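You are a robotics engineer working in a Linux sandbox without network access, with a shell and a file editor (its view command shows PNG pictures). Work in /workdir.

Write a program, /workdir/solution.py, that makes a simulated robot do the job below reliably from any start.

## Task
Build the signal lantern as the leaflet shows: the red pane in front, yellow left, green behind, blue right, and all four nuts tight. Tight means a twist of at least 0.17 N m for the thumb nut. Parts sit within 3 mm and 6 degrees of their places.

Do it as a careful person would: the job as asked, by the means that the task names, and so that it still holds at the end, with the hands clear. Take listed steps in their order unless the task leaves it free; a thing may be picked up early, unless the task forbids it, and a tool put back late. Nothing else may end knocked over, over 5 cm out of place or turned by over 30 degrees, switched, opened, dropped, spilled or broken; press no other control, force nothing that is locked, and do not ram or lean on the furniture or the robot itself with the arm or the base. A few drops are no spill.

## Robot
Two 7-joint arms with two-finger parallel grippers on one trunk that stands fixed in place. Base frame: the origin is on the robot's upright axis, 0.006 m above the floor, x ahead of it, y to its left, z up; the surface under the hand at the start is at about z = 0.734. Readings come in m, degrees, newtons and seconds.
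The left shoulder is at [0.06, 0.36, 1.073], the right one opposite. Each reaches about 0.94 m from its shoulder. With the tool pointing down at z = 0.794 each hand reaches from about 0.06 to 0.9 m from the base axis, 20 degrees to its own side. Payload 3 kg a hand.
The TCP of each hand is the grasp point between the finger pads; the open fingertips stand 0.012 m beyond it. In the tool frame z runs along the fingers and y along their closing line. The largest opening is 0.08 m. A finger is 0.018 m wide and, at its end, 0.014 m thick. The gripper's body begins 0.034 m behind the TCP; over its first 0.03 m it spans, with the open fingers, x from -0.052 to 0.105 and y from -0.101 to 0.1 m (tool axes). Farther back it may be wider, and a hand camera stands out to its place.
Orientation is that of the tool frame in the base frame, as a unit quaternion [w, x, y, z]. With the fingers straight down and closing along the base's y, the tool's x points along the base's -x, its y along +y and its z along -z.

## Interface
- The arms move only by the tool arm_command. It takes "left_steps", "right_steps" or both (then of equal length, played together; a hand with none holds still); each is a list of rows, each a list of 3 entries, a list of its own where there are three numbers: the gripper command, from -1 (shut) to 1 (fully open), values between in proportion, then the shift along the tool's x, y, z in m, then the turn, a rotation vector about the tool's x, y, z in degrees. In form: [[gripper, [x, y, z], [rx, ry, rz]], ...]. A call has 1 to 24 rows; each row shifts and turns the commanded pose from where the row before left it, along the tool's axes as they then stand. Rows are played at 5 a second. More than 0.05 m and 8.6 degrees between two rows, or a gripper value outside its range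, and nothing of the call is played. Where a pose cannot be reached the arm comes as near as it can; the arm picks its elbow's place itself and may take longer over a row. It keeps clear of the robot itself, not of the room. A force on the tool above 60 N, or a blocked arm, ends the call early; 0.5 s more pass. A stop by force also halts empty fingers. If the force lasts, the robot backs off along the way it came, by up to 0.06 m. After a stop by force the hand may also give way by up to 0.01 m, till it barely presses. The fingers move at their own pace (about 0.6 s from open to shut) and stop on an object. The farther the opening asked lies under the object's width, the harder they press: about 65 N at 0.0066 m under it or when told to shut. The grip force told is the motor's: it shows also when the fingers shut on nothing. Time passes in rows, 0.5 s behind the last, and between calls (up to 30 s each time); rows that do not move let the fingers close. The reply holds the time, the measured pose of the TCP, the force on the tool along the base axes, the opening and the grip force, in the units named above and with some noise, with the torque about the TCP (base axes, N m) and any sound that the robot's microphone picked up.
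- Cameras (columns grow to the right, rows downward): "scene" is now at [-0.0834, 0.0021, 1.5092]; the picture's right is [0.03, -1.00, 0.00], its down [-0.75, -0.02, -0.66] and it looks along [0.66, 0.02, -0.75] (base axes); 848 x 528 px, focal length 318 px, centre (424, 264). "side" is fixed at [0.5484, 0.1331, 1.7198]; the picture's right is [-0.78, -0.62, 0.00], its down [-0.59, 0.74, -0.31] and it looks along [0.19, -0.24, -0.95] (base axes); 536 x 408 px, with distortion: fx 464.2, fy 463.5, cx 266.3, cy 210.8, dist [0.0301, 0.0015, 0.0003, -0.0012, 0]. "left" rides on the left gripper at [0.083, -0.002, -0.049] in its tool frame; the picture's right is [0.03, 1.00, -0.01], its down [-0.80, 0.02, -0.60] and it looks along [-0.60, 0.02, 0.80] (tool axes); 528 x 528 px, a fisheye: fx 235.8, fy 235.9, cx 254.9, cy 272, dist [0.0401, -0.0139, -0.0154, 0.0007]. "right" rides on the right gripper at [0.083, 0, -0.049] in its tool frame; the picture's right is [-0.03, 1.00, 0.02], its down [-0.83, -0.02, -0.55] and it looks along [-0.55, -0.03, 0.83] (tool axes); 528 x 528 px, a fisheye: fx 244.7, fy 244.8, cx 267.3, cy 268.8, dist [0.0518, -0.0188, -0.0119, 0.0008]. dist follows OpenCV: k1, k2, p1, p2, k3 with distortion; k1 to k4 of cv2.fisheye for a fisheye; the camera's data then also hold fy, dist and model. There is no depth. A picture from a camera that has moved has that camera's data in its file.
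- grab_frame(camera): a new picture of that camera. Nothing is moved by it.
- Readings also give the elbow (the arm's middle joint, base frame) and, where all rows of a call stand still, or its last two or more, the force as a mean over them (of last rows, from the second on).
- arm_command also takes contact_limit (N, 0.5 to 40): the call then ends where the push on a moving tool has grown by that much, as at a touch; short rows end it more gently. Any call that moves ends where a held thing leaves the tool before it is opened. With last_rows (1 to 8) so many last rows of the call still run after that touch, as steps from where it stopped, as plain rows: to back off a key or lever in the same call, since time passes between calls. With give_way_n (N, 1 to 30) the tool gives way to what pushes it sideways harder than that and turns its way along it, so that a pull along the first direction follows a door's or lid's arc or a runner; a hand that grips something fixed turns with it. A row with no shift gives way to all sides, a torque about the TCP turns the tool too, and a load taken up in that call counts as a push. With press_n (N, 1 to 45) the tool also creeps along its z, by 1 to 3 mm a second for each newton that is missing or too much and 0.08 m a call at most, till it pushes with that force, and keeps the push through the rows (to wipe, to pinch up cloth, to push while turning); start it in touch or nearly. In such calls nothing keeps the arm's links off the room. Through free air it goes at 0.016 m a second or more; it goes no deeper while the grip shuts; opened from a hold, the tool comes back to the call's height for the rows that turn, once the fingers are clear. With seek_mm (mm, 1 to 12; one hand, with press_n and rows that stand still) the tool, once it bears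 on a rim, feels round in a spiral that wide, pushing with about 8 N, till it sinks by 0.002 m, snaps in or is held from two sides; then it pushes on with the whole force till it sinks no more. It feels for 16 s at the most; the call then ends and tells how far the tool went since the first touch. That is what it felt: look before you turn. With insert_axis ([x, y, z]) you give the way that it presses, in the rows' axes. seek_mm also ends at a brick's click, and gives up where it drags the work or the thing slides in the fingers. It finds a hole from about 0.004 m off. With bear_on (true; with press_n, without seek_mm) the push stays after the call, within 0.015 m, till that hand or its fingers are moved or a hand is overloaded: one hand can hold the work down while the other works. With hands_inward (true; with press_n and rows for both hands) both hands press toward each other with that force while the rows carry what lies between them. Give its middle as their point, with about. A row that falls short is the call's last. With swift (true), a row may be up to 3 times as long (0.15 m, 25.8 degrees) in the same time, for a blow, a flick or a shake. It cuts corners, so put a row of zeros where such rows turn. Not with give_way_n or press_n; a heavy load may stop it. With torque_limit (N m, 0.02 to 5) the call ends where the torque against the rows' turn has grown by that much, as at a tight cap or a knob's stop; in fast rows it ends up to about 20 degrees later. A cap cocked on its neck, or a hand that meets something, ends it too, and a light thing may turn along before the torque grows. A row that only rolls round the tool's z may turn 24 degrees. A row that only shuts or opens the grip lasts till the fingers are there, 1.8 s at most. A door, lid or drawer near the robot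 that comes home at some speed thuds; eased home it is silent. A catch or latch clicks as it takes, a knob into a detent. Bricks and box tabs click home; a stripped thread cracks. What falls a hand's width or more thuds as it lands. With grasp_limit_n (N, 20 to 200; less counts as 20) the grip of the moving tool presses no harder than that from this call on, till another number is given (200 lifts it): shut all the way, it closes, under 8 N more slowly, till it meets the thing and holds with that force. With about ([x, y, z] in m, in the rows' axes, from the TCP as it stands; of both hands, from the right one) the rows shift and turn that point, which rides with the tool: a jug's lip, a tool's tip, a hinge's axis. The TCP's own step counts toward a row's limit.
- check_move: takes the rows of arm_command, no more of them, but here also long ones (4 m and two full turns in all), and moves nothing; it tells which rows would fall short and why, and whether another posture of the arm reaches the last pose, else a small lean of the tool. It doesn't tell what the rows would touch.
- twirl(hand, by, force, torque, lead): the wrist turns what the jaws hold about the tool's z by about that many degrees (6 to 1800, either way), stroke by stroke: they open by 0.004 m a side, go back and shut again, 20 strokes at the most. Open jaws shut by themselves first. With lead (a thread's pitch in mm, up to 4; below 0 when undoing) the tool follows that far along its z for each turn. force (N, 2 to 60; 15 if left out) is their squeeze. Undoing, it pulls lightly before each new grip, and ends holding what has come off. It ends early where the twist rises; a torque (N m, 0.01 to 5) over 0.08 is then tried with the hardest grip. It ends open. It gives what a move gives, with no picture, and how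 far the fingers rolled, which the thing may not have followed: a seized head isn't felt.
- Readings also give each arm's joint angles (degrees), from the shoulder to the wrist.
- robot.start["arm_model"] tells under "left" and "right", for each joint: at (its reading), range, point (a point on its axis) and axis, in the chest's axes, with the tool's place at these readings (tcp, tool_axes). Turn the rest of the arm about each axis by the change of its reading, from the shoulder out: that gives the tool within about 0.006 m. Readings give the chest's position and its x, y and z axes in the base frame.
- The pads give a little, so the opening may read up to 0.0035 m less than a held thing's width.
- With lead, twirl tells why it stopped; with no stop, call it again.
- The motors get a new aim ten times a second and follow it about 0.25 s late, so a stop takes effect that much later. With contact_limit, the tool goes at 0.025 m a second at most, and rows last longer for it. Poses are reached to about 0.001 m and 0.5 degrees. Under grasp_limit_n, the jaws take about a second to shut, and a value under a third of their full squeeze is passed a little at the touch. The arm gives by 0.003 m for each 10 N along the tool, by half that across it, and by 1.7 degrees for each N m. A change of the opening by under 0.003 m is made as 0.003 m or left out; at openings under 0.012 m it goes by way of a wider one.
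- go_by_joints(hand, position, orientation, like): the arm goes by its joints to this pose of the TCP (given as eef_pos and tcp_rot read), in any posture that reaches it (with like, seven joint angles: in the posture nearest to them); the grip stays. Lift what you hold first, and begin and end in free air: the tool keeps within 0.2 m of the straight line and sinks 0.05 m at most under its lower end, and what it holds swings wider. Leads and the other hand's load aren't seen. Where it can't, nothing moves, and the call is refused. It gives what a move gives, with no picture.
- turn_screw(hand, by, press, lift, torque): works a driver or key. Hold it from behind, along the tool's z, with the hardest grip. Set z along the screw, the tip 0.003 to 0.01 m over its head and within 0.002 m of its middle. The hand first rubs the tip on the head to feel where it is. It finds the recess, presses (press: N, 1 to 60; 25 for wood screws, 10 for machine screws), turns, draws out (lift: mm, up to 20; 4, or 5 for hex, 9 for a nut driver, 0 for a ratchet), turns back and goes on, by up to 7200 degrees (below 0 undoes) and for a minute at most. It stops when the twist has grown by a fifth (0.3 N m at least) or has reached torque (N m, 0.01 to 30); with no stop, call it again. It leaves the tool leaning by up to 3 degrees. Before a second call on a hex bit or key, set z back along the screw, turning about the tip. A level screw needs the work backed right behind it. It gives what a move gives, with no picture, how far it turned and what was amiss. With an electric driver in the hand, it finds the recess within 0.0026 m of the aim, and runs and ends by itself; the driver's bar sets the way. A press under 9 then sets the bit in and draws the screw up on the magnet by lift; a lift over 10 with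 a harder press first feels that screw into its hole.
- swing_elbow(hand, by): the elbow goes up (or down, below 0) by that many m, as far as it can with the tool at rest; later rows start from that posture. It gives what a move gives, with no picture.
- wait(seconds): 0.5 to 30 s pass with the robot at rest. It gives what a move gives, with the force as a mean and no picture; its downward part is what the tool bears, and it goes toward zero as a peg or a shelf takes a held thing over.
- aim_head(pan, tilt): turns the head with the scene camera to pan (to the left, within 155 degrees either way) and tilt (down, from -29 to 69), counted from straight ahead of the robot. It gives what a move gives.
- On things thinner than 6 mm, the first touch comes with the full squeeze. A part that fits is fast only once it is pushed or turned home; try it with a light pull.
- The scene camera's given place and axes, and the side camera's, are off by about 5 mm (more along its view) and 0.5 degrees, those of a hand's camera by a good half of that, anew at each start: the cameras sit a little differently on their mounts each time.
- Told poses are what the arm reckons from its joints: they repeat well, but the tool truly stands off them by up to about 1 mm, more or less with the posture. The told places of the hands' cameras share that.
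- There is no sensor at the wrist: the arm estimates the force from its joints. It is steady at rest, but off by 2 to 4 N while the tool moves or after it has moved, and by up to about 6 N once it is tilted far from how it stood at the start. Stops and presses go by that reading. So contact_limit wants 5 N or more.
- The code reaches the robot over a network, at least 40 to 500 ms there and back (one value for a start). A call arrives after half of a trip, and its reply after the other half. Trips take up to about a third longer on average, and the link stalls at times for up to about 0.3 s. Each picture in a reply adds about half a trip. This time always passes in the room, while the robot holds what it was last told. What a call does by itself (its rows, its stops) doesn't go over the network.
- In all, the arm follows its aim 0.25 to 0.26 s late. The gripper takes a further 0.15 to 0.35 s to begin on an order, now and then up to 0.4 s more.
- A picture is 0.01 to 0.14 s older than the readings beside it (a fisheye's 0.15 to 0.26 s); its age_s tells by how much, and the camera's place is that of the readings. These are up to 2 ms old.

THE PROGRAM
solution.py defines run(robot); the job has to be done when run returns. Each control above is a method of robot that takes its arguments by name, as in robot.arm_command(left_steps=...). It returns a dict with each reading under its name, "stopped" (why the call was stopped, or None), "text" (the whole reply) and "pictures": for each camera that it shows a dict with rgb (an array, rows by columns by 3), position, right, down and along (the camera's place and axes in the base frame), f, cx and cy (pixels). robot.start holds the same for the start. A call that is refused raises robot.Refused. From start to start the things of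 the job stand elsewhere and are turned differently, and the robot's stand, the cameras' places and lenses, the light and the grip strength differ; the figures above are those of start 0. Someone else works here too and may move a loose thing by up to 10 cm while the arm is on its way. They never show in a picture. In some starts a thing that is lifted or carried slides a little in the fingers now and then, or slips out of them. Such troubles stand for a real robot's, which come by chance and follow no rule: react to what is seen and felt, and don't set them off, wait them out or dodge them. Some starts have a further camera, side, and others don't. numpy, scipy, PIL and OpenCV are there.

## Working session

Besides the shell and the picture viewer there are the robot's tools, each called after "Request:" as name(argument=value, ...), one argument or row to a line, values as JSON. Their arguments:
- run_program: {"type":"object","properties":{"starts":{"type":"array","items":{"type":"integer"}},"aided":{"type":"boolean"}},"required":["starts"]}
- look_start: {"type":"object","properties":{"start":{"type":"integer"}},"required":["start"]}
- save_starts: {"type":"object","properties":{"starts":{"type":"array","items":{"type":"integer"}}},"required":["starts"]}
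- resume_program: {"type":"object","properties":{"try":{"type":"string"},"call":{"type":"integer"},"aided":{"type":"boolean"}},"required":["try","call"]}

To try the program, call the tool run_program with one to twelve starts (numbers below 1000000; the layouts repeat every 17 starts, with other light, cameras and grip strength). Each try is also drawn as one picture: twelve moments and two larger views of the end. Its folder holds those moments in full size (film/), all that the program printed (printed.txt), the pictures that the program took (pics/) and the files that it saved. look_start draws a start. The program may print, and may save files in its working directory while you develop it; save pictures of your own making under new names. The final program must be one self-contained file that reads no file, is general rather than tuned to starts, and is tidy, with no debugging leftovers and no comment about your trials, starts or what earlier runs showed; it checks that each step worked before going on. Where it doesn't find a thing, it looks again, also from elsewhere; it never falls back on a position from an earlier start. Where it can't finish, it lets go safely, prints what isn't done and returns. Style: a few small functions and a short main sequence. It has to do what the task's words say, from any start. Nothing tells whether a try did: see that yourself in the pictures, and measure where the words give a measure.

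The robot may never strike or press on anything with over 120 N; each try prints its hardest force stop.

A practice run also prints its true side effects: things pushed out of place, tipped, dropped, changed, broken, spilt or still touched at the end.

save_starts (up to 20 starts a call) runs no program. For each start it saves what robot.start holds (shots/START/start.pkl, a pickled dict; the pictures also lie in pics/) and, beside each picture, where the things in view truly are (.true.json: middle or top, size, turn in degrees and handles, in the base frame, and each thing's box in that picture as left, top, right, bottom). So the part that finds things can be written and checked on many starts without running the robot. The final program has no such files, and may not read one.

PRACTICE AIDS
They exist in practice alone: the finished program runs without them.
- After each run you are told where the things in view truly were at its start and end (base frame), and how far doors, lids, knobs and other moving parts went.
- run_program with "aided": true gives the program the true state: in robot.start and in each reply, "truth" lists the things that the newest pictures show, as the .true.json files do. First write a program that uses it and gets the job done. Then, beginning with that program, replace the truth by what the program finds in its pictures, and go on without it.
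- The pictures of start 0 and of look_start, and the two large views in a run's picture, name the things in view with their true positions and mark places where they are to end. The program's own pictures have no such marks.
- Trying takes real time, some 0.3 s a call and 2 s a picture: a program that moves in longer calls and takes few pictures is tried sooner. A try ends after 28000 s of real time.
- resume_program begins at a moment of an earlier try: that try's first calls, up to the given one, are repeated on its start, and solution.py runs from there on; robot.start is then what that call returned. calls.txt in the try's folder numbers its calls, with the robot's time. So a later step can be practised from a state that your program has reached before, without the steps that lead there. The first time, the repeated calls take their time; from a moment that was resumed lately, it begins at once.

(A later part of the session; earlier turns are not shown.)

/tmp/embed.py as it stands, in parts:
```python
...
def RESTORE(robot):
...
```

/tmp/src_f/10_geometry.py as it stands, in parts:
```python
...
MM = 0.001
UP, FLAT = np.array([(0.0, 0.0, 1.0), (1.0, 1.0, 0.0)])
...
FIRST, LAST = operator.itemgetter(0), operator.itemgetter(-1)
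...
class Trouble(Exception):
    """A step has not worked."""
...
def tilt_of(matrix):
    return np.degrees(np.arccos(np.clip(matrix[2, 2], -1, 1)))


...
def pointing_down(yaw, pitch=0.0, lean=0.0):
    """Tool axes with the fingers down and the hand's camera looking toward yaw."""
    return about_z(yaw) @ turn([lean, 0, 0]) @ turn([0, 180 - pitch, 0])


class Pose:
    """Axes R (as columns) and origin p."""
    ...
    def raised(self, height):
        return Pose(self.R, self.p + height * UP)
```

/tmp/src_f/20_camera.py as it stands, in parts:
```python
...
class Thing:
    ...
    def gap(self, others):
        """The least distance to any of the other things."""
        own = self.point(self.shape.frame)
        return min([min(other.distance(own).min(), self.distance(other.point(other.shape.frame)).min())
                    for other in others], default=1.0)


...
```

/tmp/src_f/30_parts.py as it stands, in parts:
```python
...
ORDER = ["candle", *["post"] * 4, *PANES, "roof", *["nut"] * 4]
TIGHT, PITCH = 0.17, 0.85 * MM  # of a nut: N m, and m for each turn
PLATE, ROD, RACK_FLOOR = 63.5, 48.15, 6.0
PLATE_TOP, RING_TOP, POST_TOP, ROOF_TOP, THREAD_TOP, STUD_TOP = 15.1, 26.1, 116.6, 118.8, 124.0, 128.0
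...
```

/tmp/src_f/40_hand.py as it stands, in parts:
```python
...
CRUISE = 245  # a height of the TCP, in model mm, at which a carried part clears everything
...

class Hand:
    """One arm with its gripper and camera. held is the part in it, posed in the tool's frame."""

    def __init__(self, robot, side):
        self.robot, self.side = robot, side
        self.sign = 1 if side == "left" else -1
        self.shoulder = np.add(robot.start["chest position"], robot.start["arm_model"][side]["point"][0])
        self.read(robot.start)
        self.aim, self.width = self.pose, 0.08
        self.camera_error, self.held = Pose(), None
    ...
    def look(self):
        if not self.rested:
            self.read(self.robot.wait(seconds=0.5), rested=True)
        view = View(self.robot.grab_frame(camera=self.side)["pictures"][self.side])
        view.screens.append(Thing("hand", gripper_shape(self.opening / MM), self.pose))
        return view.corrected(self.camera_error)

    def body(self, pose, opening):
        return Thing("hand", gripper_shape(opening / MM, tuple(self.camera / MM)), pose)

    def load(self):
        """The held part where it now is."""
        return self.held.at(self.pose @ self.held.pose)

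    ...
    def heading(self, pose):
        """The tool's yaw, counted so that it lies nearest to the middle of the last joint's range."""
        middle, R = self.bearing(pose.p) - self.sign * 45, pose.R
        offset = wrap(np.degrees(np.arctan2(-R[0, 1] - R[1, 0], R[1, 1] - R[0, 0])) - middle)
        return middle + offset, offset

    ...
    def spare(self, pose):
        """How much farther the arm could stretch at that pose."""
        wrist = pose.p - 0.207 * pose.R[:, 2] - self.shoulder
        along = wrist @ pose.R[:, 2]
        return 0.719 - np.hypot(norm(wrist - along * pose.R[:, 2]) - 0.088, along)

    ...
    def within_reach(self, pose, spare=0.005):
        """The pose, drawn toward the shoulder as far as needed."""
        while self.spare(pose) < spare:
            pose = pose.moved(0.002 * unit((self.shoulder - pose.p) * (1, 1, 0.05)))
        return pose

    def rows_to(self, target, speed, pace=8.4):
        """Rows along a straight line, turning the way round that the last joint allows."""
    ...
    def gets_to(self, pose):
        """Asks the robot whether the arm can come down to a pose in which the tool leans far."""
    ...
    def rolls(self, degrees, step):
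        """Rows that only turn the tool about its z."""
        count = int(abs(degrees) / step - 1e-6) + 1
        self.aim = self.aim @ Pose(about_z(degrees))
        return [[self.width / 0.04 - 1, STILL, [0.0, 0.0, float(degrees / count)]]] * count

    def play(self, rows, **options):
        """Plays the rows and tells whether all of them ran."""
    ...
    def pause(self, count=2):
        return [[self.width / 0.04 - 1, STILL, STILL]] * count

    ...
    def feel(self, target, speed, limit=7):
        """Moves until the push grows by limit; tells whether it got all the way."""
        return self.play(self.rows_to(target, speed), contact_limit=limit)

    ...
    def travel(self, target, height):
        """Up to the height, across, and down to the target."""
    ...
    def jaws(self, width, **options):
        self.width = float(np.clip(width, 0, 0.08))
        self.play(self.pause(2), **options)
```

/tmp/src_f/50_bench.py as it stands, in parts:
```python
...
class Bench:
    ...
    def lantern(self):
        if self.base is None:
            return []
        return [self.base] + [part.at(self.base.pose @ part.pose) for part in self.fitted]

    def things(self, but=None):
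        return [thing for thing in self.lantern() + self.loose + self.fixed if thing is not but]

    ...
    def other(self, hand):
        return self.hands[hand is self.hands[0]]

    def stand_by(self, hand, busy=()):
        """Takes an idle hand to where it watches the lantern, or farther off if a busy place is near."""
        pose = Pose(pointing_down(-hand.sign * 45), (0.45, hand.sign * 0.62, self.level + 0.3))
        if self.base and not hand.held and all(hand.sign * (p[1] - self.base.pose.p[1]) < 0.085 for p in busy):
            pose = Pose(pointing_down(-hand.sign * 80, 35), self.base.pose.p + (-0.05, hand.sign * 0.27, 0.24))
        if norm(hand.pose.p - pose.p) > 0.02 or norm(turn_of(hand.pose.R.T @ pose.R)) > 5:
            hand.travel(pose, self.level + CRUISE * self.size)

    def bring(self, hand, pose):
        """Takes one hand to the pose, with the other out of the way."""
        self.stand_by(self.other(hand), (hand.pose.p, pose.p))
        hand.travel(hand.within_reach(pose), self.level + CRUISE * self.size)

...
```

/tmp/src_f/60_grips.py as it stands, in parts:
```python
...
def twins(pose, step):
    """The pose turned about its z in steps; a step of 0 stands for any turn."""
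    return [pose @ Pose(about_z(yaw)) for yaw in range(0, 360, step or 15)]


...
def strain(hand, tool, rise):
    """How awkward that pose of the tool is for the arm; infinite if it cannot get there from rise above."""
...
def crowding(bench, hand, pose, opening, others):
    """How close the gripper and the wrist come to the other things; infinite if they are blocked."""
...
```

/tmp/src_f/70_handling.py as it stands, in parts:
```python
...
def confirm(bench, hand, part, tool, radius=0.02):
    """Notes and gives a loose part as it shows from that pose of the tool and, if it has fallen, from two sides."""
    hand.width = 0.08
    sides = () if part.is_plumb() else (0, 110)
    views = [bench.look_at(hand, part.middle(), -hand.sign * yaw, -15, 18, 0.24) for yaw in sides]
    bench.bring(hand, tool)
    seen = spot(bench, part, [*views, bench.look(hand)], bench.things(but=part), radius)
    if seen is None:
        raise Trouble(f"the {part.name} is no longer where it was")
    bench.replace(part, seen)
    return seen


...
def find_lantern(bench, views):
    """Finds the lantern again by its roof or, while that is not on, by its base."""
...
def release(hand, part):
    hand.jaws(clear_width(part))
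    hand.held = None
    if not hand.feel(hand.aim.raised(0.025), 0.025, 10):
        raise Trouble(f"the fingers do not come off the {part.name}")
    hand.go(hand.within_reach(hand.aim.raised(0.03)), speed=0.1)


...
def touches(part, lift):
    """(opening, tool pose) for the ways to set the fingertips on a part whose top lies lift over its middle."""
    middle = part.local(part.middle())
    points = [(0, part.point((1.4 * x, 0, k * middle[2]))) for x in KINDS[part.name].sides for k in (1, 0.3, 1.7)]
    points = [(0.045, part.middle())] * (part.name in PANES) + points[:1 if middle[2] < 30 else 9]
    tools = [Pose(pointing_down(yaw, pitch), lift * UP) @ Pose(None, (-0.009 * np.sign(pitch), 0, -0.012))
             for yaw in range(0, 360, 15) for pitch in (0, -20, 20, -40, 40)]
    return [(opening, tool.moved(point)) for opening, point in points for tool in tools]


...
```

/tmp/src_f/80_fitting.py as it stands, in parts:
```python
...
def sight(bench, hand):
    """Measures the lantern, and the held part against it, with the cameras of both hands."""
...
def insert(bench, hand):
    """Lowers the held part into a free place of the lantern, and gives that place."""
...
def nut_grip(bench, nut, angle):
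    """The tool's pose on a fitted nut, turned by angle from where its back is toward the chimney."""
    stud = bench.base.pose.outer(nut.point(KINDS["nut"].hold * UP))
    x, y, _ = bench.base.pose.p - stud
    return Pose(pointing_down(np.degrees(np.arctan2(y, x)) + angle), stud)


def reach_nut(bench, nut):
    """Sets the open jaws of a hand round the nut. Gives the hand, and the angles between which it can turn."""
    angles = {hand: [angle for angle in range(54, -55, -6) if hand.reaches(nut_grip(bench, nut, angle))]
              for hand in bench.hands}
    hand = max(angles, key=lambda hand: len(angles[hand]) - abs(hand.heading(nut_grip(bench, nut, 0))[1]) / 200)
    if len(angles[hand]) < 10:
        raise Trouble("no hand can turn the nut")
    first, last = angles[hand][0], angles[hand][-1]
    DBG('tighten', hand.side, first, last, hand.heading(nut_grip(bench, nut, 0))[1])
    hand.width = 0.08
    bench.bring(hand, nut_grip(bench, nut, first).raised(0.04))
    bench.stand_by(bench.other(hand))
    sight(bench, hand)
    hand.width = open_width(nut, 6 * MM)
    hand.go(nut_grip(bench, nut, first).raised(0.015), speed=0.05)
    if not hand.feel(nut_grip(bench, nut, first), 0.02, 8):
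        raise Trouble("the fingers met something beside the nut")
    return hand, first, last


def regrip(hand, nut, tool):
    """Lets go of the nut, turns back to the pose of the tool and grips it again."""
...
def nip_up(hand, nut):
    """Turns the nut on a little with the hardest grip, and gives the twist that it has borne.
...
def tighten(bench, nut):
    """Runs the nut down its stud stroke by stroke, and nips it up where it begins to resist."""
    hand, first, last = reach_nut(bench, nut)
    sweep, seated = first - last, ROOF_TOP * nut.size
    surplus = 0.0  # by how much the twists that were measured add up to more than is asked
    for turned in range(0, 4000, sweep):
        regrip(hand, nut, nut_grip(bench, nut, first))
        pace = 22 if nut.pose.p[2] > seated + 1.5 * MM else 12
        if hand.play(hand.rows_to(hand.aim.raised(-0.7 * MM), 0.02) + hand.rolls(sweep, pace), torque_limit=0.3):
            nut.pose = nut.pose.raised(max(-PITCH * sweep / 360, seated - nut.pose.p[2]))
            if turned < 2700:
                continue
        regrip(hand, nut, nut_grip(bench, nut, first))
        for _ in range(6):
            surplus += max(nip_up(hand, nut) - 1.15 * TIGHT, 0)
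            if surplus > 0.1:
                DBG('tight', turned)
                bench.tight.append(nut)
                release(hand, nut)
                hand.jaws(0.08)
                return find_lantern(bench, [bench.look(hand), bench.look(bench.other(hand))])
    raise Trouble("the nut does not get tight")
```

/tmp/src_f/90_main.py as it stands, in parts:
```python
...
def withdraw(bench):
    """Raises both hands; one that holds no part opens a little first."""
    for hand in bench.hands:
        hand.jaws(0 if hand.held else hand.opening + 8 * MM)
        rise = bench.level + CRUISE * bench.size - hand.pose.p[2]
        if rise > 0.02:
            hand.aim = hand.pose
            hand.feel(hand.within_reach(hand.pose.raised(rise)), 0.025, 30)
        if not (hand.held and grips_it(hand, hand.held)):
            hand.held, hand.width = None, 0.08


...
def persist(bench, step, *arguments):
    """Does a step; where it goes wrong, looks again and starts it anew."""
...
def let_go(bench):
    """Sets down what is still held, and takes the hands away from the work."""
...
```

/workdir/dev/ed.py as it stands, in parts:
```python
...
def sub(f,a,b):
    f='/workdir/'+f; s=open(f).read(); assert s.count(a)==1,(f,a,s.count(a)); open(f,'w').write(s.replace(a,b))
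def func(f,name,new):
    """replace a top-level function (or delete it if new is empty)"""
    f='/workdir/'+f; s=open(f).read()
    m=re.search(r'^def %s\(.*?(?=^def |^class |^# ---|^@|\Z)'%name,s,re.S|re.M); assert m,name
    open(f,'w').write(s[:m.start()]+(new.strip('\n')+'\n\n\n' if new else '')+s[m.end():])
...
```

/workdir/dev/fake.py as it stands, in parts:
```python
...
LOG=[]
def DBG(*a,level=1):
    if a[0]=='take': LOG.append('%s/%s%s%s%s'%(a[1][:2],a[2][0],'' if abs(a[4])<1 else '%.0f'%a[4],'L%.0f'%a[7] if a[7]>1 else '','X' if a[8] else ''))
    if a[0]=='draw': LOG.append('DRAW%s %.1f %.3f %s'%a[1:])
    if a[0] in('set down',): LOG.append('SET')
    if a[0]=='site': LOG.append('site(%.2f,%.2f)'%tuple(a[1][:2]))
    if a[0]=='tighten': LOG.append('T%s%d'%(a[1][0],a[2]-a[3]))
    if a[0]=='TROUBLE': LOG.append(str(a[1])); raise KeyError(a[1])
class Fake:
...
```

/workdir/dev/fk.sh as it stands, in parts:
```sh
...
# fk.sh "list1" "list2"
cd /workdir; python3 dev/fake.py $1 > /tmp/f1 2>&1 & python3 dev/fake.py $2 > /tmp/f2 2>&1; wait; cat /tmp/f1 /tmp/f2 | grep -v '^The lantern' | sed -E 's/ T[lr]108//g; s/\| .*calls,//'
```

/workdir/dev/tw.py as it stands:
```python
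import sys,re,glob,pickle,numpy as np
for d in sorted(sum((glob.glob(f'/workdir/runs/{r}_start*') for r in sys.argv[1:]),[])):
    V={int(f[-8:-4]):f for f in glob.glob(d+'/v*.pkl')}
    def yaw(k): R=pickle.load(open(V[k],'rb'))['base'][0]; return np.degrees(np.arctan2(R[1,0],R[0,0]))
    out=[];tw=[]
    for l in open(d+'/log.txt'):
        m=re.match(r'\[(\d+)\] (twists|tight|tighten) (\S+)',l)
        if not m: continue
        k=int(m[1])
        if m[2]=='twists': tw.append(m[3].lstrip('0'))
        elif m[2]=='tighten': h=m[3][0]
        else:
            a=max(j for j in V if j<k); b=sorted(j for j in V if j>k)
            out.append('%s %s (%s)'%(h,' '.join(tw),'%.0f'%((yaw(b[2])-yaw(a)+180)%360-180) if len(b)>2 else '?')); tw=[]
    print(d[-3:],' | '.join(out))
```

```bash
cd /workdir && python3 - <<'E'
import sys; sys.path.insert(0,'dev')
from ed import *
sub('src/80_fitting.py','''def reach_nut(bench, nut):''','''def hold_down(bench, hand, sweep):
    """Bears on the roof with shut fingers, clear of the other hand's sweep, so that the lantern stays put."""
    def effort(tool):
        cost = strain(hand, tool, 0.06)
        if cost < np.inf:
            cost += crowding(bench, hand, tool.raised(4 * MM), 0, bench.things() + sweep)
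            cost += max(0, 3 - hand.body(tool, 0).gap(sweep) / 0.02) ** 2
        return cost

    roof = next(part for part in bench.lantern() if part.name == "roof")
    tools = [side @ Pose(pointing_down(yaw, pitch), np.multiply((-55, 0, 2), roof.size)) @ fingertip(pitch)
             for side in twins(roof.pose, 90) for yaw in (0, -15, 15, -30, 30) for pitch in (45, 55)]
    options = sorted(((effort(tool), tool) for tool in tools), key=FIRST)
    for cost, tool in options:
        if cost < np.inf and hand.gets_to(tool):
            DBG('hold down', hand.side, cost, hand.heading(tool), 180 - tilt_of(tool.R), hand.body(tool, 0).gap(sweep), hand.spare(tool))
            hand.width = 0
            bench.bring(hand, tool.raised(0.02))
            hand.feel(tool.raised(-5 * MM), 0.015, 6)
            return hand.play(hand.pause(5), press_n=15, bear_on=True, insert_axis=(-tool.R[2]).tolist())
    bench.stand_by(hand)


def reach_nut(bench, nut):''')
sub('src/80_fitting.py','''    hand.width = 0.08
    bench.bring(hand, nut_grip(bench, nut, first).raised(0.04))
    bench.stand_by(bench.other(hand))
    sight(bench, hand)
''','''    hold_down(bench, bench.other(hand), [hand.body(nut_grip(bench, nut, angle), 0.08) for angle in angles[hand][::3]])
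    hand.width = 0.08
    hand.travel(hand.within_reach(nut_grip(bench, nut, first).raised(0.04)), bench.level + CRUISE * bench.size)
    sight(bench, hand)
''')
sub('src/80_fitting.py','''                hand.jaws(0.08)
                return find_lantern(bench, [bench.look(hand), bench.look(bench.other(hand))])
''','''                for each in (hand, bench.other(hand)):
                    bench.stand_by(each)
                    each.jaws(0.08)
                return find_lantern(bench, [bench.look(each) for each in bench.hands])
''')
sub('src/70_handling.py','''    tools = [Pose(pointing_down(yaw, pitch), lift * UP) @ Pose(None, (-0.009 * np.sign(pitch), 0, -0.012))
''','''    tools = [Pose(pointing_down(yaw, pitch), lift * UP) @ fingertip(pitch)
''')
sub('src/40_hand.py','''class Hand:
''','''def fingertip(pitch):
    """The TCP as seen from the lowest edge of the fingers, when the tool is pitched that way."""
    return Pose(None, (-0.009 * np.sign(pitch), 0, -0.012))


class Hand:
''')
sub('dev/fake.py',"""    if a[0]=='TROUBLE'""","""    if a[0]=='hold down': LOG.append('H%s(%.1f %.0f p%.0f g%.0f s%.0f)'%(a[1][0],a[2],a[3][0],a[4],a[5]*1000,a[6]*1000))
    if a[0]=='TROUBLE'""")
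E
cat dev/lay.py | head -20; ./mk.sh && time dev/fk.sh "0 1 2 3 4 5 6 7 8" "9 10 11 12 13 14 15 16" | sed -E 's/^([0-9]+) .* ro\/[lr][0-9]* /\1 /'
```

```text
# bench of a layout from the truth
exec(open('/workdir/dev/d2.py').read())
class Start:
    def __init__(s,st): s.start=st
ROOMS=pickle.load(open('/workdir/dev/rooms.pkl','rb'))
def layout(s,B=None):
    st=pickle.load(open(f'/workdir/shots/{s}/start.pkl','rb')); T=truth(s); b=[t for t in T if 'base' in t['name']][0]
    B=B or Bench(Start(st)); B.level,B.size=b['foot_top_z'][0],b['size'][0]/127
    def mk(n,t): m=B.model(n); return m.at(Pose(about_z(t['yaw']),(*t['centre'][:2],m.pose.p[2])))
    B.base=mk('base',b); B.rim=np.array([[-1,0,.3],[1,0,-1.0],[0,1,-.68],[0,-1,-.68]])
    B.loose=[mk(n,t) for n in KINDS if n!='base' for t in T if n in t['name'] and ('rack' in n)==('rack' in t['name'])]
    far=max(t.point(t.shape.frame)[:,0].max() for t in B.things())
    B.fixed=[Thing("leaflet",Shape().box(50,0,50,290,0,290),Pose(turn((0,15,0)),(max(far+.03,.86),0,B.level)))]
    if s%17 in ROOMS:
        P,boxes,B.rim=ROOMS[s%17]; sh=Shape(); sh.boxes=boxes; B.fixed=[Thing('leaflet',sh,Pose(*P))]
    g=grid((0.1,-.9),(1.1,.9),.003,0).reshape(-1,3)[:,:2]; B.rim=ConvexHull(g[(g@B.rim[:,:2].T+B.rim[:,2]).max(1)<0])
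    return B
built
0 nu/r Hl(9.4 -123 p55 g15 s103) nu/l Hr(9.4 117 p55 g15 s144) nu/l Hl(9.2 -63 p55 g15 s241) nu/l Hr(9.2 57 p55 g15 s282)  40s cpu 4 checks
1 nu/r Hr(9.1 90 p55 g16 s279) nu/r Hl(9.0 -90 p55 g16 s195) nu/l Hl(9.8 -135 p55 g14 s65) nu/l Tl102 Hr(6.4 30 p55 g32 s340)  38s cpu 4 checks
2 nu/r Hr(9.4 90 p55 g15 s287) nu/l Hl(9.4 -90 p55 g15 s360) nu/l Hl(9.6 -30 p55 g15 s400) nu/l Hr(9.8 150 p55 g15 s114)  31s cpu 8 checks
3 nu/l Hl(8.5 -96 p55 g19 s204) nu/l Hr(8.5 84 p55 g19 s197) nu/l Tr102 Hl(7.6 -6 p55 g26 s252) nu/l8 Hr(9.2 129 p55 g17 s67)  24s cpu 4 checks
4 nu/r Hr(8.7 64 p55 g18 s278) nu/r Hl(8.8 -116 p55 g18 s145) nu/l Hr(8.8 124 p55 g18 s125) nu/l Hl(8.7 -56 p55 g18 s268)  19s cpu 4 checks
5 nu/r Hr(8.7 79 p55 g18 s460) nu/l Hl(8.7 -101 p55 g18 s207) nu/r Hr(8.8 19 p55 g18 s497) nu/l Hl(9.0 -161 p55 g18 s37)  31s cpu 4 checks
6 nu/l Hl(7.0 -67 p55 g27 s246) nu/l Hr(7.1 113 p55 g27 s159) nu/r Hl(7.2 -127 p55 g27 s94) nu/l Hr(7.0 53 p55 g27 s286)  16s cpu 4 checks
7 nu/l Hr(8.1 83 p55 g21 s331) nu/l Hl(8.2 -37 p55 g21 s407) nu/l Hr(8.4 143 p55 g21 s167) nu/l8 Hl(8.1 -97 p55 g21 s358)  21s cpu 4 checks
8 nu/l Hl(8.1 -98 p55 g21 s200) nu/l Hr(8.1 82 p55 g21 s206) nu/l Hl(8.2 -38 p55 g21 s276) nu/l Hr(8.5 142 p55 g21 s31)  18s cpu 4 checks
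9 nu/l Hl(7.1 -82 p55 g26 s307) nu/l Hr(7.1 98 p55 g26 s285) nu/l Hl(7.5 -142 p55 g26 s133) nu/l Hr(7.3 38 p55 g26 s340)  15s cpu 4 checks
10 nu/l Hr(8.3 91 p55 g20 s229) nu/l Hl(8.3 -89 p55 g20 s297) nu/l Tr102 Hl(7.5 1 p55 g27 s305) nu/l Hr(8.7 151 p55 g20 s53)  15s cpu 4 checks
11 nu/l Hl(8.5 -106 p55 g19 s183) nu/l Hl(8.5 -46 p55 g19 s285) nu/l Hr(8.7 134 p55 g19 s67) nu/l8 Hr(8.5 74 p55 g19 s230)  24s cpu 4 checks
12 nu/l Hr(9.4 118 p55 g15 s173) nu/l Hl(9.3 -62 p55 g15 s253) nu/l Hl(9.4 -122 p55 g15 s126) nu/l Hr(9.2 58 p55 g15 s317)  31s cpu 35 checks
13 nu/l Hl(7.0 -116 p55 g27 s185) nu/l Hr(7.0 64 p55 g27 s378) nu/l Hl(7.0 -56 p55 g27 s277) nu/l Hr(7.2 124 p55 g27 s214)  20s cpu 4 checks
14 nu/r Hr(7.8 64 p55 g23 s253) nu/l Hl(7.8 -56 p55 g23 s283) nu/l Hl(7.9 -116 p55 g23 s147) nu/l Hr(7.9 124 p55 g23 s106)  18s cpu 4 checks
15 nu/l Hr(9.0 118 p55 g17 s208) nu/l Hl(8.9 -62 p55 g17 s330) nu/l Hl(9.0 -122 p55 g17 s194) nu/l Hr(8.9 58 p55 g17 s333)  32s cpu 4 checks
16 nu/r Hr(7.6 62 p55 g23 s326) nu/l Hl(7.6 -58 p55 g23 s267) nu/l Hl(7.7 -118 p55 g23 s151) nu/l Hr(7.8 122 p55 g23 s170)  26s cpu 4 checks
real	3m57.833s
user	6m57.473s
sys	0m1.597s
```

```bash
cd /workdir && python3 - <<'E'
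import sys; sys.path.insert(0,'dev')
from ed import *
sub('src/80_fitting.py','''    tools = [side @ Pose(pointing_down(yaw, pitch), np.multiply((-55, 0, 2), roof.size)) @ fingertip(pitch)
             for side in twins(roof.pose, 90) for yaw in (0, -15, 15, -30, 30) for pitch in (45, 55)]
''','''    tools = [side @ Pose(pointing_down(yaw, 55), np.multiply((-55, y, 2), roof.size)) @ fingertip(55)
             for side in twins(roof.pose, 90) for y in (-16, 16) for yaw in range(-45, 46, 15)]
''')
E
cat > /tmp/exp.py <<'E'

def run(robot):
    bench = RESTORE(robot)
    try:
        for count in range(len(bench.fitted), len(ORDER) + 1):
            persist(bench, build_up_to, bench, count)
        print('built')
    finally:
        let_go(bench)
E
./mk.sh; dev/fk.sh "0 1" "2 5" | sed -E 's/^([0-9]+) .* ro\/[lr][0-9]* /\1 /'; ./rs.sh 045_start627 528 /tmp/exp.py
```

```text
built
0 nu/r Hl(7.0 -138 p55 g28 s42) nu/l Hr(7.0 132 p55 g28 s37) nu/l Hl(8.8 -78 p55 g18 s236) nu/l Hr(8.8 72 p55 g18 s277)  42s cpu 4 checks
1 nu/r Hr(6.7 105 p55 g29 s224) nu/r Hl(8.6 -105 p55 g18 s171) nu/l Hl(8.8 -135 p55 g18 s49) nu/l Tl102 Hr(6.5 45 p55 g31 s350)  36s cpu 4 checks
2 nu/r Hr(6.9 75 p55 g27 s328) nu/l Hl(9.0 -75 p55 g17 s381) nu/l Hl(7.2 -15 p55 g27 s411) nu/l Hr(9.2 135 p55 g17 s144)  32s cpu 8 checks
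5 nu/r Hr(6.4 94 p55 g31 s404) nu/l Hl(8.2 -116 p55 g20 s188) nu/r Hr(6.6 4 p55 g31 s517) nu/l Hl(8.4 -146 p55 g20 s67)  31s cpu 4 checks
built
```

Request:
resume_program(
  try="045_start627",
  call=528,
)

```text
start 627: the program ran to its end; ended at 1698 s after 437 calls; force stops 0; side effects: none; picture: runs/046_start627/film.png
truly, at the start (base frame, m): lantern base middle [0.552, 0.003, 0.804], turned -92.0 degrees; lantern candle middle [0.825, 0.005, 0.767], turned -2.0 degrees; corner post middle [0.716, 0.254, 0.796], turned -87.0 degrees; corner post middle [0.718, 0.202, 0.796], turned -95.0 degrees; corner post middle [0.72, 0.15, 0.796], turned 92.0 degrees; corner post middle [0.722, 0.098, 0.796], turned 92.0 degrees; blue pane middle [0.791, -0.181, 0.795], turned 124.0 degrees; red pane middle [0.744, -0.213, 0.795], turned -56.0 degrees; green pane middle [0.729, -0.09, 0.795], turned -56.0 degrees; yellow pane middle [0.682, -0.122, 0.795], turned 124.0 degrees; lantern roof middle [0.479, -0.191, 0.776], turned 124.0 degrees; thumb nut middle [0.658, 0.151, 0.748], turned -79.0 degrees; thumb nut middle [0.636, 0.232, 0.748], turned -60.0 degrees; thumb nut middle [0.546, 0.181, 0.748], turned -78.0 degrees; thumb nut middle [0.546, 0.137, 0.748], turned 45.0 degrees; pane rack middle [0.736, -0.152, 0.753], turned -56.0 degrees
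truly, at the end (base frame, m): lantern base middle [0.551, 0.003, 0.804], turned -93.0 degrees; lantern candle middle [0.551, 0.003, 0.782], turned -80.0 degrees; corner post middle [0.507, 0.053, 0.805], turned -92.0 degrees; corner post middle [0.601, 0.047, 0.805], turned -94.0 degrees; corner post middle [0.595, -0.047, 0.805], turned 86.0 degrees; corner post middle [0.501, -0.042, 0.805], turned 87.0 degrees; blue pane middle [0.549, -0.044, 0.804], turned -3.0 degrees; red pane middle [0.504, 0.005, 0.804], turned -94.0 degrees; green pane middle [0.599, 0.0, 0.804], turned -93.0 degrees; yellow pane middle [0.555, 0.051, 0.804], turned -3.0 degrees; lantern roof middle [0.552, 0.002, 0.89], turned 87.0 degrees; thumb nut middle [0.601, 0.047, 0.865], turned 179.0 degrees; thumb nut middle [0.506, 0.053, 0.865], turned -87.0 degrees; thumb nut middle [0.595, -0.047, 0.865], turned -55.0 degrees; thumb nut middle [0.501, -0.042, 0.865], turned -46.0 degrees
built
```

```bash
cd /workdir && python3 dev/tw.py 046; grep -n -E -A7 "hold down" runs/046_start627/log.txt | cut -c1-330 | head -50; grep TROUBLE runs/046_start627/log.txt
```

```text
627 l .22 .14 .23 .3 (-0) | r .07 .08 .43 (-0) | r .29 .18 .09 .34 (-0) | l .25 .22 .41 (?)
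2:[2] hold down right 6.7343 (np.float64(132.47013491314092), np.float64(55.56366349251522)) 55.0 0.0299 0.1015
3-[7]    . arm_command right {'contact_limit': 6} p [608.7 -17.9 872.1] F [-1.2 -1.7  1.3] T [-0.25 -0.26 -0.18] w 0.0 27.0 j3 12.4 stopped in row 9 (right hand): TOUCH
4-[8]    . arm_command right {'press_n': 15, 'bear_on': True, 'insert_axis': [0.8191523160630984, 1.0449738140874973e-06, 0.5735760482162493]} p [609.4 -18.1 872. ] F [ 0.  -1.1 12.9] T [-0.04  0.01 -0.05] w 0.0 27.2 j3 12.4 
5-[14] sight [ 0.    0.    0.    0.    0.    0.   -0.09  0.1  -0.41 -0.31 -0.45  0.37 -0.4 ] 0.81 [0.73 0.58 0.89 0.67 0.   0.98 0.79 0.   0.   0.97 0.73 0.47]
6-[14]      base  | held None
7-[16]    . arm_command left {'contact_limit': 8} p [507.2  52.1 879. ] F [0.9 0.8 2. ] T [ 0.1  -0.03  0.12] w 0.0336 0.2 j3 17.7 
8-[17]    . arm_command left {'grasp_limit_n': 40} p [506.9  52.4 879.2] F [0.7 1.6 1.3] T [ 0.18 -0.01  0.11] w 0.0216 35.7 j3 17.7 
9-[18]    . arm_command left {'torque_limit': 0.3} p [506.8  52.3 879. ] F [0.7 0.1 3. ] T [ 0.18 -0.04 -0.02] w 0.0216 35.1 j3 34.3 
--
90:[124] hold down left 8.4555 (np.float64(-77.81528237566307), np.float64(-0.7486049942377804)) 55.0 0.019 0.3233
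91-[127]    . arm_command left {'contact_limit': 6} p [539.3  60.2 871.8] F [0.8 0.4 1.2] T [ 0.18  0.08 -0.1 ] w 0.0 27.4 j3 38.6 stopped in row 9 (left hand): TOUCH
92-[128]    . arm_command left {'press_n': 15, 'bear_on': True, 'insert_axis': [0.8191515469346803, -1.7879520126067825e-06, 0.5735771466431681]} p [539.4  60.  871.7] F [ 0.6  0.  15.2] T [ 0.11  0.   -0.12] w 0.0 27.1 j3 38.6 
93-[134] sight [ 0.    0.    0.    0.    0.    0.   -0.17  1.07 -0.68 -0.18  0.77 -0.58 -0.47] 0.87 [0.99 0.87 0.   0.   0.88 0.   0.   0.94 0.87 0.98 0.69 0.63]
94-[134]      base  | held None
95-[136]    . arm_command right {'contact_limit': 8} p [596.3 -47.  876.8] F [-1.5 -2.2  0.9] T [ 0.3  -0.18  0.23] w 0.0342 0.1 j3 17.5 
96-[137]    . arm_command right {'grasp_limit_n': 40} p [596.2 -47.2 877.1] F [-1.5 -2.4  1. ] T [ 0.29 -0.22  0.16] w 0.0212 35.4 j3 17.5 
97-[138]    . arm_command right {'torque_limit': 0.3} p [597.4 -46.4 876.7] F [ 1.2  2.6 -0.9] T [ 0.04 -0.22  0.16] w 0.0212 35.6 j3 -1.4 
--
181:[236] hold down left 6.7862 (np.float64(-137.66345631646243), np.float64(-60.693626315323044)) 54.9997 0.0299 0.0843
182-[239]    . arm_command left {'contact_limit': 6} p [609.9  16.8 871.9] F [-1.1  0.   2.5] T [ 0.21 -0.12  0.07] w 0.0 24.5 j3 17.9 stopped in row 9 (left hand): TOUCH
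183-[240]    . arm_command left {'press_n': 15, 'bear_on': True, 'insert_axis': [0.8191486076087388, 1.6892863194698563e-06, 0.5735813444052822]} p [610.6  16.6 871.7] F [-1.4  0.6 15. ] T [ 0.12 -0.08  0.04] w 0.0 24.4 j3 17.9 
184-[241] unwind right [  2.5   6.3  33.5 126.   -4.7  48.8 -57.5] [ 0.502 -0.044  0.981]
185-[242]    . go_by_joints right {'hand': 'right', 'position': [0.5017238179675625, -0.04412632408562672, 0.9814908789612183], 'orientation': [-9.649770210593653e-17, 0.7448513695787878, -0.6672304228949726, -1.2047678472913068e-16], 'like': [35.568299433431406, 0.0, 0.0, 126.0, 0.0, 48.8, -60.724369147205266]} p [501.3 -44.1 9
186-[242]      -> [ 34.1   5.4   1.4 125.9  -0.1  48.6 -60.8]
187-[247] sight [ 0.    0.    0.    0.    0.    0.   -0.52  0.88 -0.89  0.2  -0.22  0.25 -1.41] 0.79 [0.87 0.66 0.91 0.   0.93 0.93 0.   0.66 0.   0.84 0.73 0.42]
188-[247]      base  | held None
--
271:[353] hold down right 8.4219 (np.float64(71.83019191296832), np.float64(-6.0611334586029955)) 55.0005 0.0192 0.3376
272-[358]    . arm_command right {'contact_limit': 6} p [530.6 -55.  872.1] F [-1.1  2.1  0.1] T [-0.29 -0.24  0.06] w 0.0 27.0 j3 -7.5 stopped in row 9 (right hand): TOUCH
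273-[359]    . arm_command right {'press_n': 15, 'bear_on': True, 'insert_axis': [0.8191566976568309, 1.7198887849584208e-06, 0.5735697905928202]} p [531.1 -55.4 872. ] F [-0.6 -0.2 15.1] T [-0.29 -0.18  0.21] w 0.0 27.3 j3 -7.5 
274-[360] unwind left [ -4.   22.7  37.9 107.1 -16.9  56.  -43. ] [0.6   0.046 0.981]
275-[361]    . go_by_joints left {'hand': 'left', 'position': [0.6002044068486049, 0.0463977766964882, 0.9814908789612183], 'orientation': [4.637622819140993e-17, 0.6703137358546094, 0.7420778230917812, -9.170556881940039e-18], 'like': [30.136241227311295, 0.0, 0.0, 107.1, 0.0, 56.0, -54.04632618088283]} p [600.   46.6 981.1] F 
276-[361]      -> [ 29.8  18.4   0.3 107.5  -0.2  54.4 -54.1]
277-[366] sight [ 0.    0.    0.    0.    0.    0.    0.3   0.36  0.24  0.49 -0.02  0.24  0.36] 0.88 [1.   1.   0.   0.95 0.   0.97 0.93 0.   0.81 0.   0.71 0.57]
278-[366]      base  | held None
```

View /workdir/runs/046_start627/film.png

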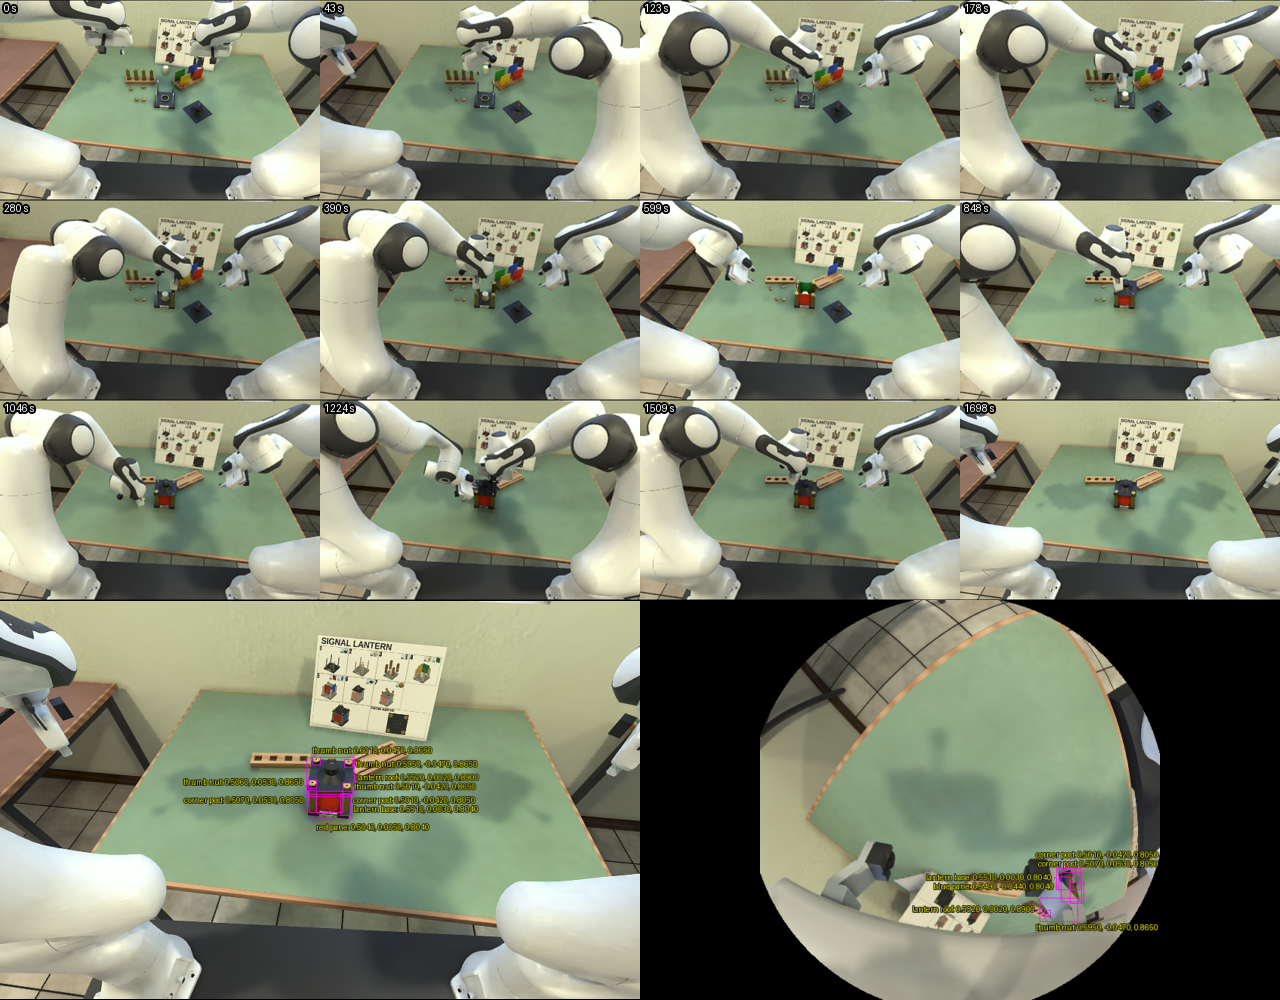

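```bash
cd /workdir && ls runs/046_start627/film; grep -v -E "TOUCH" runs/046_start627/log.txt | grep -E "stopped|short|clear|lean|itself" | cut -c1-60,150-400 | head -20; grep -E "spot roof" runs/046_start627/log.txt; python3 - <<'E'
import pickle,cv2,numpy as np,glob
ims=[]
for n in (132,134,364,366):
    r=pickle.load(open(f'/workdir/runs/046_start627/v{n:04d}.pkl','rb')); ims.append(cv2.imdecode(r['png'],1)[...,::-1])
cv2.imwrite('/tmp/a.png',np.vstack([np.hstack(ims[:2]),np.hstack(ims[2:])]))
E
```

```text
00_0s.png
01_43s.png
02_123s.png
03_178s.png
04_280s.png
05_390s.png
06_599s.png
07_848s.png
08_1046s.png
09_1224s.png
10_1509s.png
11_1698s.png
[56]    . arm_command left {'torque_limit': 0.3} p [506.5  59 (left hand): the torque grew by the amount asked; the commanded pose is now the measured one
[82] take nut left 5 0.0 0.2763 lean 0.0 0.0
[176]    . arm_command right {'torque_limit': 0.3} p [596.4 w 5 (right hand): the torque grew by the amount asked; the commanded pose is now the measured one
[199] take nut left -5 0.0 0.2598 lean 0.0 0.0
[291]    . arm_command right {'torque_limit': 0.3} p [500.7  3 (right hand): the torque grew by the amount asked; the commanded pose is now the measured one
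[317] take nut left 64 0.0 0.1634 lean 0.0 0.0
[408]    . arm_command left {'torque_limit': 0.3} p [599.8  (left hand): the torque grew by the amount asked; the commanded pose is now the measured one
[82] spot roof [0.726 0.726] [1.045 3.21  0.   ] 
[199] spot roof [0.847] [-0.218  1.01   0.   ] 
[317] spot roof [0.846] [1.853 0.969 0.   ] 
[431] spot roof [0.743 0.736] [0.804 4.765 0.   ] 
```

View /tmp/a.png

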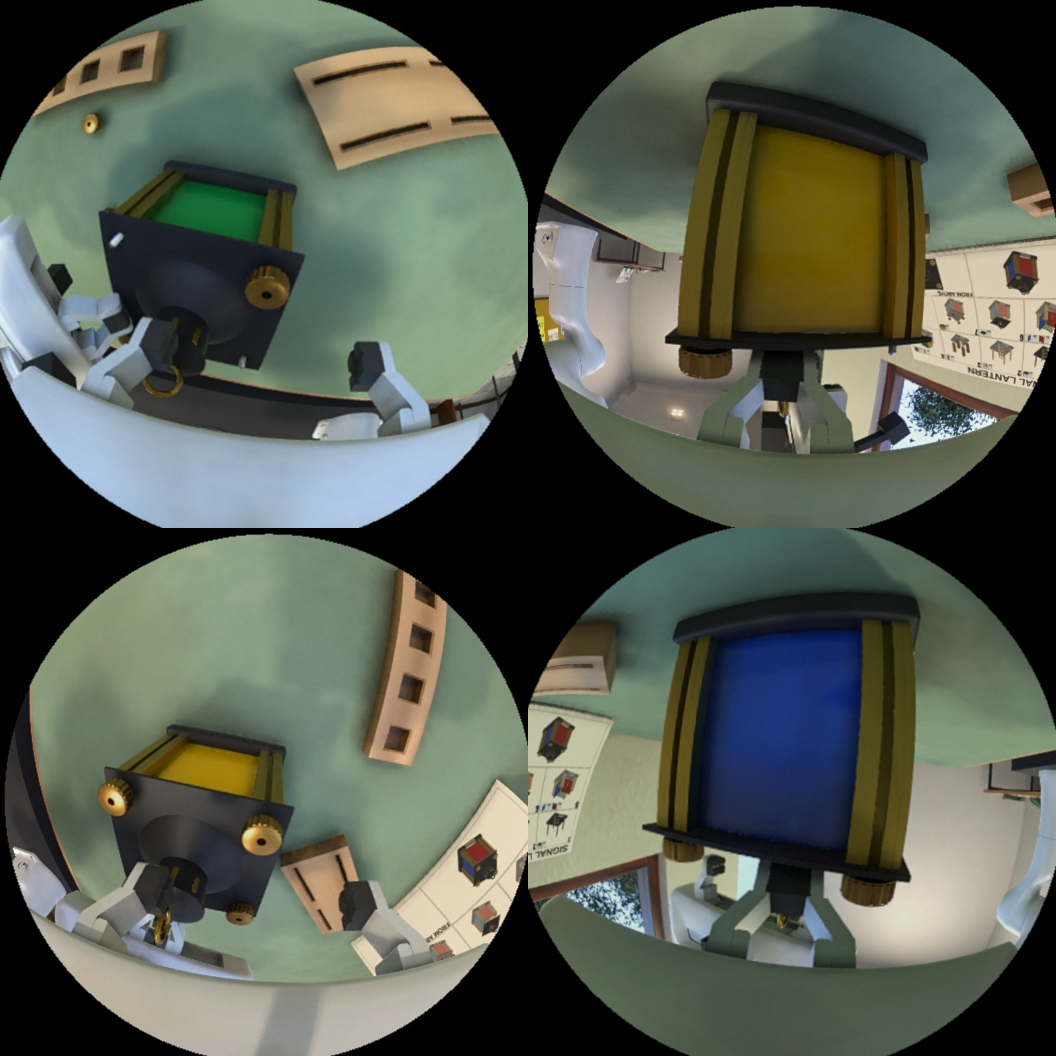

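```bash
cd /workdir && python3 - <<'E'
import sys; sys.path.insert(0,'dev')
from ed import *
func('src/80_fitting.py','hold_down','''
def roof_touch(bench, hand, sweep):
    """The easiest pose with the fingertips on the roof's edge, well clear of the other hand's sweep; else None."""
    def effort(tool):
        cost = strain(hand, tool, 0.06)
        if cost < np.inf:
            cost += crowding(bench, hand, tool.raised(4 * MM), 0, bench.things() + sweep)
            cost += max(0, 3 - hand.body(tool, 0).gap(sweep) / 0.02) ** 2
        return cost

    roof = next(part for part in bench.lantern() if part.name == "roof")
    tools = [side @ Pose(pointing_down(yaw, 55), np.multiply((8.5 - PLATE, y, 2), roof.size)) @ fingertip(55)
             for side in twins(roof.pose, 90) for y in (-16, 0, 16) for yaw in range(-45, 46, 15)]
    options = sorted(zip(map(effort, tools), tools), key=FIRST)
    return next((tool for cost, tool in options if cost < np.inf and hand.gets_to(tool)), None)


def hold_down(bench, hand, sweep):
    """Bears on the roof with shut fingers, so that the lantern does not turn along with a nut."""
    tool = roof_touch(bench, hand, sweep)
    if tool is None:
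        return bench.stand_by(hand)
    DBG('hold down', hand.side, 0, hand.heading(tool), 180 - tilt_of(tool.R), hand.body(tool, 0).gap(sweep), hand.spare(tool))
    hand.width = 0
    bench.bring(hand, tool.raised(0.02))
    if hand.feel(tool.raised(-8 * MM), 0.015, 6):
        raise Trouble("the roof is not felt under the fingers")
    hand.play(hand.pause(5), press_n=15, bear_on=True, insert_axis=(-tool.R[2]).tolist())
''')
func('src/80_fitting.py','tighten','''
def leave_nut(bench, hand, nut):
    """Takes both hands off the lantern, the upper one first."""
    release(hand, nut)
    hand.jaws(0.08)
    find_lantern(bench, [bench.look(hand), bench.look(bench.other(hand))])
    bench.stand_by(hand)
    bench.stand_by(bench.other(hand))
    bench.other(hand).jaws(0.08)


def tighten(bench, nut):
    """Runs the nut down its stud stroke by stroke, and nips it up where it begins to resist."""
    hand, first, last = reach_nut(bench, nut)
    sweep, seated = first - last, ROOF_TOP * nut.size
    surplus = 0.0  # by how much the twists that were measured add up to more than is asked
    for turned in range(0, 4000, sweep):
        regrip(hand, nut, nut_grip(bench, nut, first))
        pace = 22 if nut.pose.p[2] > seated + 1.5 * MM else 12
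        if hand.play(hand.rows_to(hand.aim.raised(-0.7 * MM), 0.02) + hand.rolls(sweep, pace), torque_limit=0.3):
            nut.pose = nut.pose.raised(max(-PITCH * sweep / 360, seated - nut.pose.p[2]))
            if turned < 2700:
                continue
        regrip(hand, nut, nut_grip(bench, nut, first))
        for _ in range(6):
            surplus += max(nip_up(hand, nut) - 1.15 * TIGHT, 0)
            if surplus > 0.1:
                DBG('tight', turned)
                bench.tight.append(nut)
                return leave_nut(bench, hand, nut)
    raise Trouble("the nut does not get tight")
''')
sub('src/90_main.py','''    """Raises both hands; one that holds no part opens a little first."""
    for hand in bench.hands:
''','''    """Raises both hands, the more upright one first; one that holds no part opens a little before."""
    for hand in sorted(bench.hands, key=lambda hand: hand.pose.R[2, 2]):
''')
E
./mk.sh; dev/fk.sh "0 1 2 3 4 5 6 7 8" "9 10 11 12 13 14 15 16" | sed -E 's/^([0-9]+) .* ro\/[lr][0-9]* /\1 /'; python3 -c "
print([(s,s%17) for s in range(816,850)])"
```

```text
built
0 nu/r Hl(0.0 -138 p55 g28 s42) the roof is not felt under the fingers  30s cpu 1 checks
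1 nu/r Hr(0.0 105 p55 g29 s224) the roof is not felt under the fingers  26s cpu 1 checks
2 nu/r Hr(0.0 75 p55 g27 s328) the roof is not felt under the fingers  23s cpu 5 checks
3 nu/l Hl(0.0 -111 p55 g32 s148) the roof is not felt under the fingers  15s cpu 1 checks
4 nu/r Hr(0.0 49 p55 g31 s304) the roof is not felt under the fingers  15s cpu 1 checks
5 nu/r Hr(0.0 94 p55 g31 s404) the roof is not felt under the fingers  18s cpu 1 checks
6 nu/l Hl(0.0 -52 p55 g40 s273) the roof is not felt under the fingers  17s cpu 1 checks
7 nu/l Hr(0.0 68 p55 g34 s365) the roof is not felt under the fingers  14s cpu 1 checks
8 nu/l Hl(0.0 -113 p55 g34 s143) the roof is not felt under the fingers  10s cpu 1 checks
9 nu/l Hl(0.0 -67 p55 g39 s351) the roof is not felt under the fingers  13s cpu 1 checks
10 nu/l Hr(0.0 76 p55 g33 s276) the roof is not felt under the fingers  9s cpu 1 checks
11 nu/l Hl(0.0 -121 p55 g32 s71) the roof is not felt under the fingers  15s cpu 1 checks
12 nu/l Hr(0.0 133 p55 g28 s69) the roof is not felt under the fingers  19s cpu 32 checks
13 nu/l Hl(0.0 -131 p55 g40 s68) the roof is not felt under the fingers  18s cpu 1 checks
14 nu/r Hr(0.0 49 p55 g36 s277) the roof is not felt under the fingers  15s cpu 1 checks
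15 nu/l Hr(0.0 133 p55 g30 s99) the roof is not felt under the fingers  21s cpu 1 checks
16 nu/r Hr(0.0 47 p55 g37 s353) the roof is not felt under the fingers  22s cpu 1 checks
[(816, 0), (817, 1), (818, 2), (819, 3), (820, 4), (821, 5), (822, 6), (823, 7), (824, 8), (825, 9), (826, 10), (827, 11), (828, 12), (829, 13), (830, 14), (831, 15), (832, 16), (833, 0), (834, 1), (835, 2), (836, 3), (837, 4), (838, 5), (839, 6), (840, 7), (841, 8), (842, 9), (843, 10), (844, 11), (845, 12), (846, 13), (847, 14), (848, 15), (849, 16)]
```

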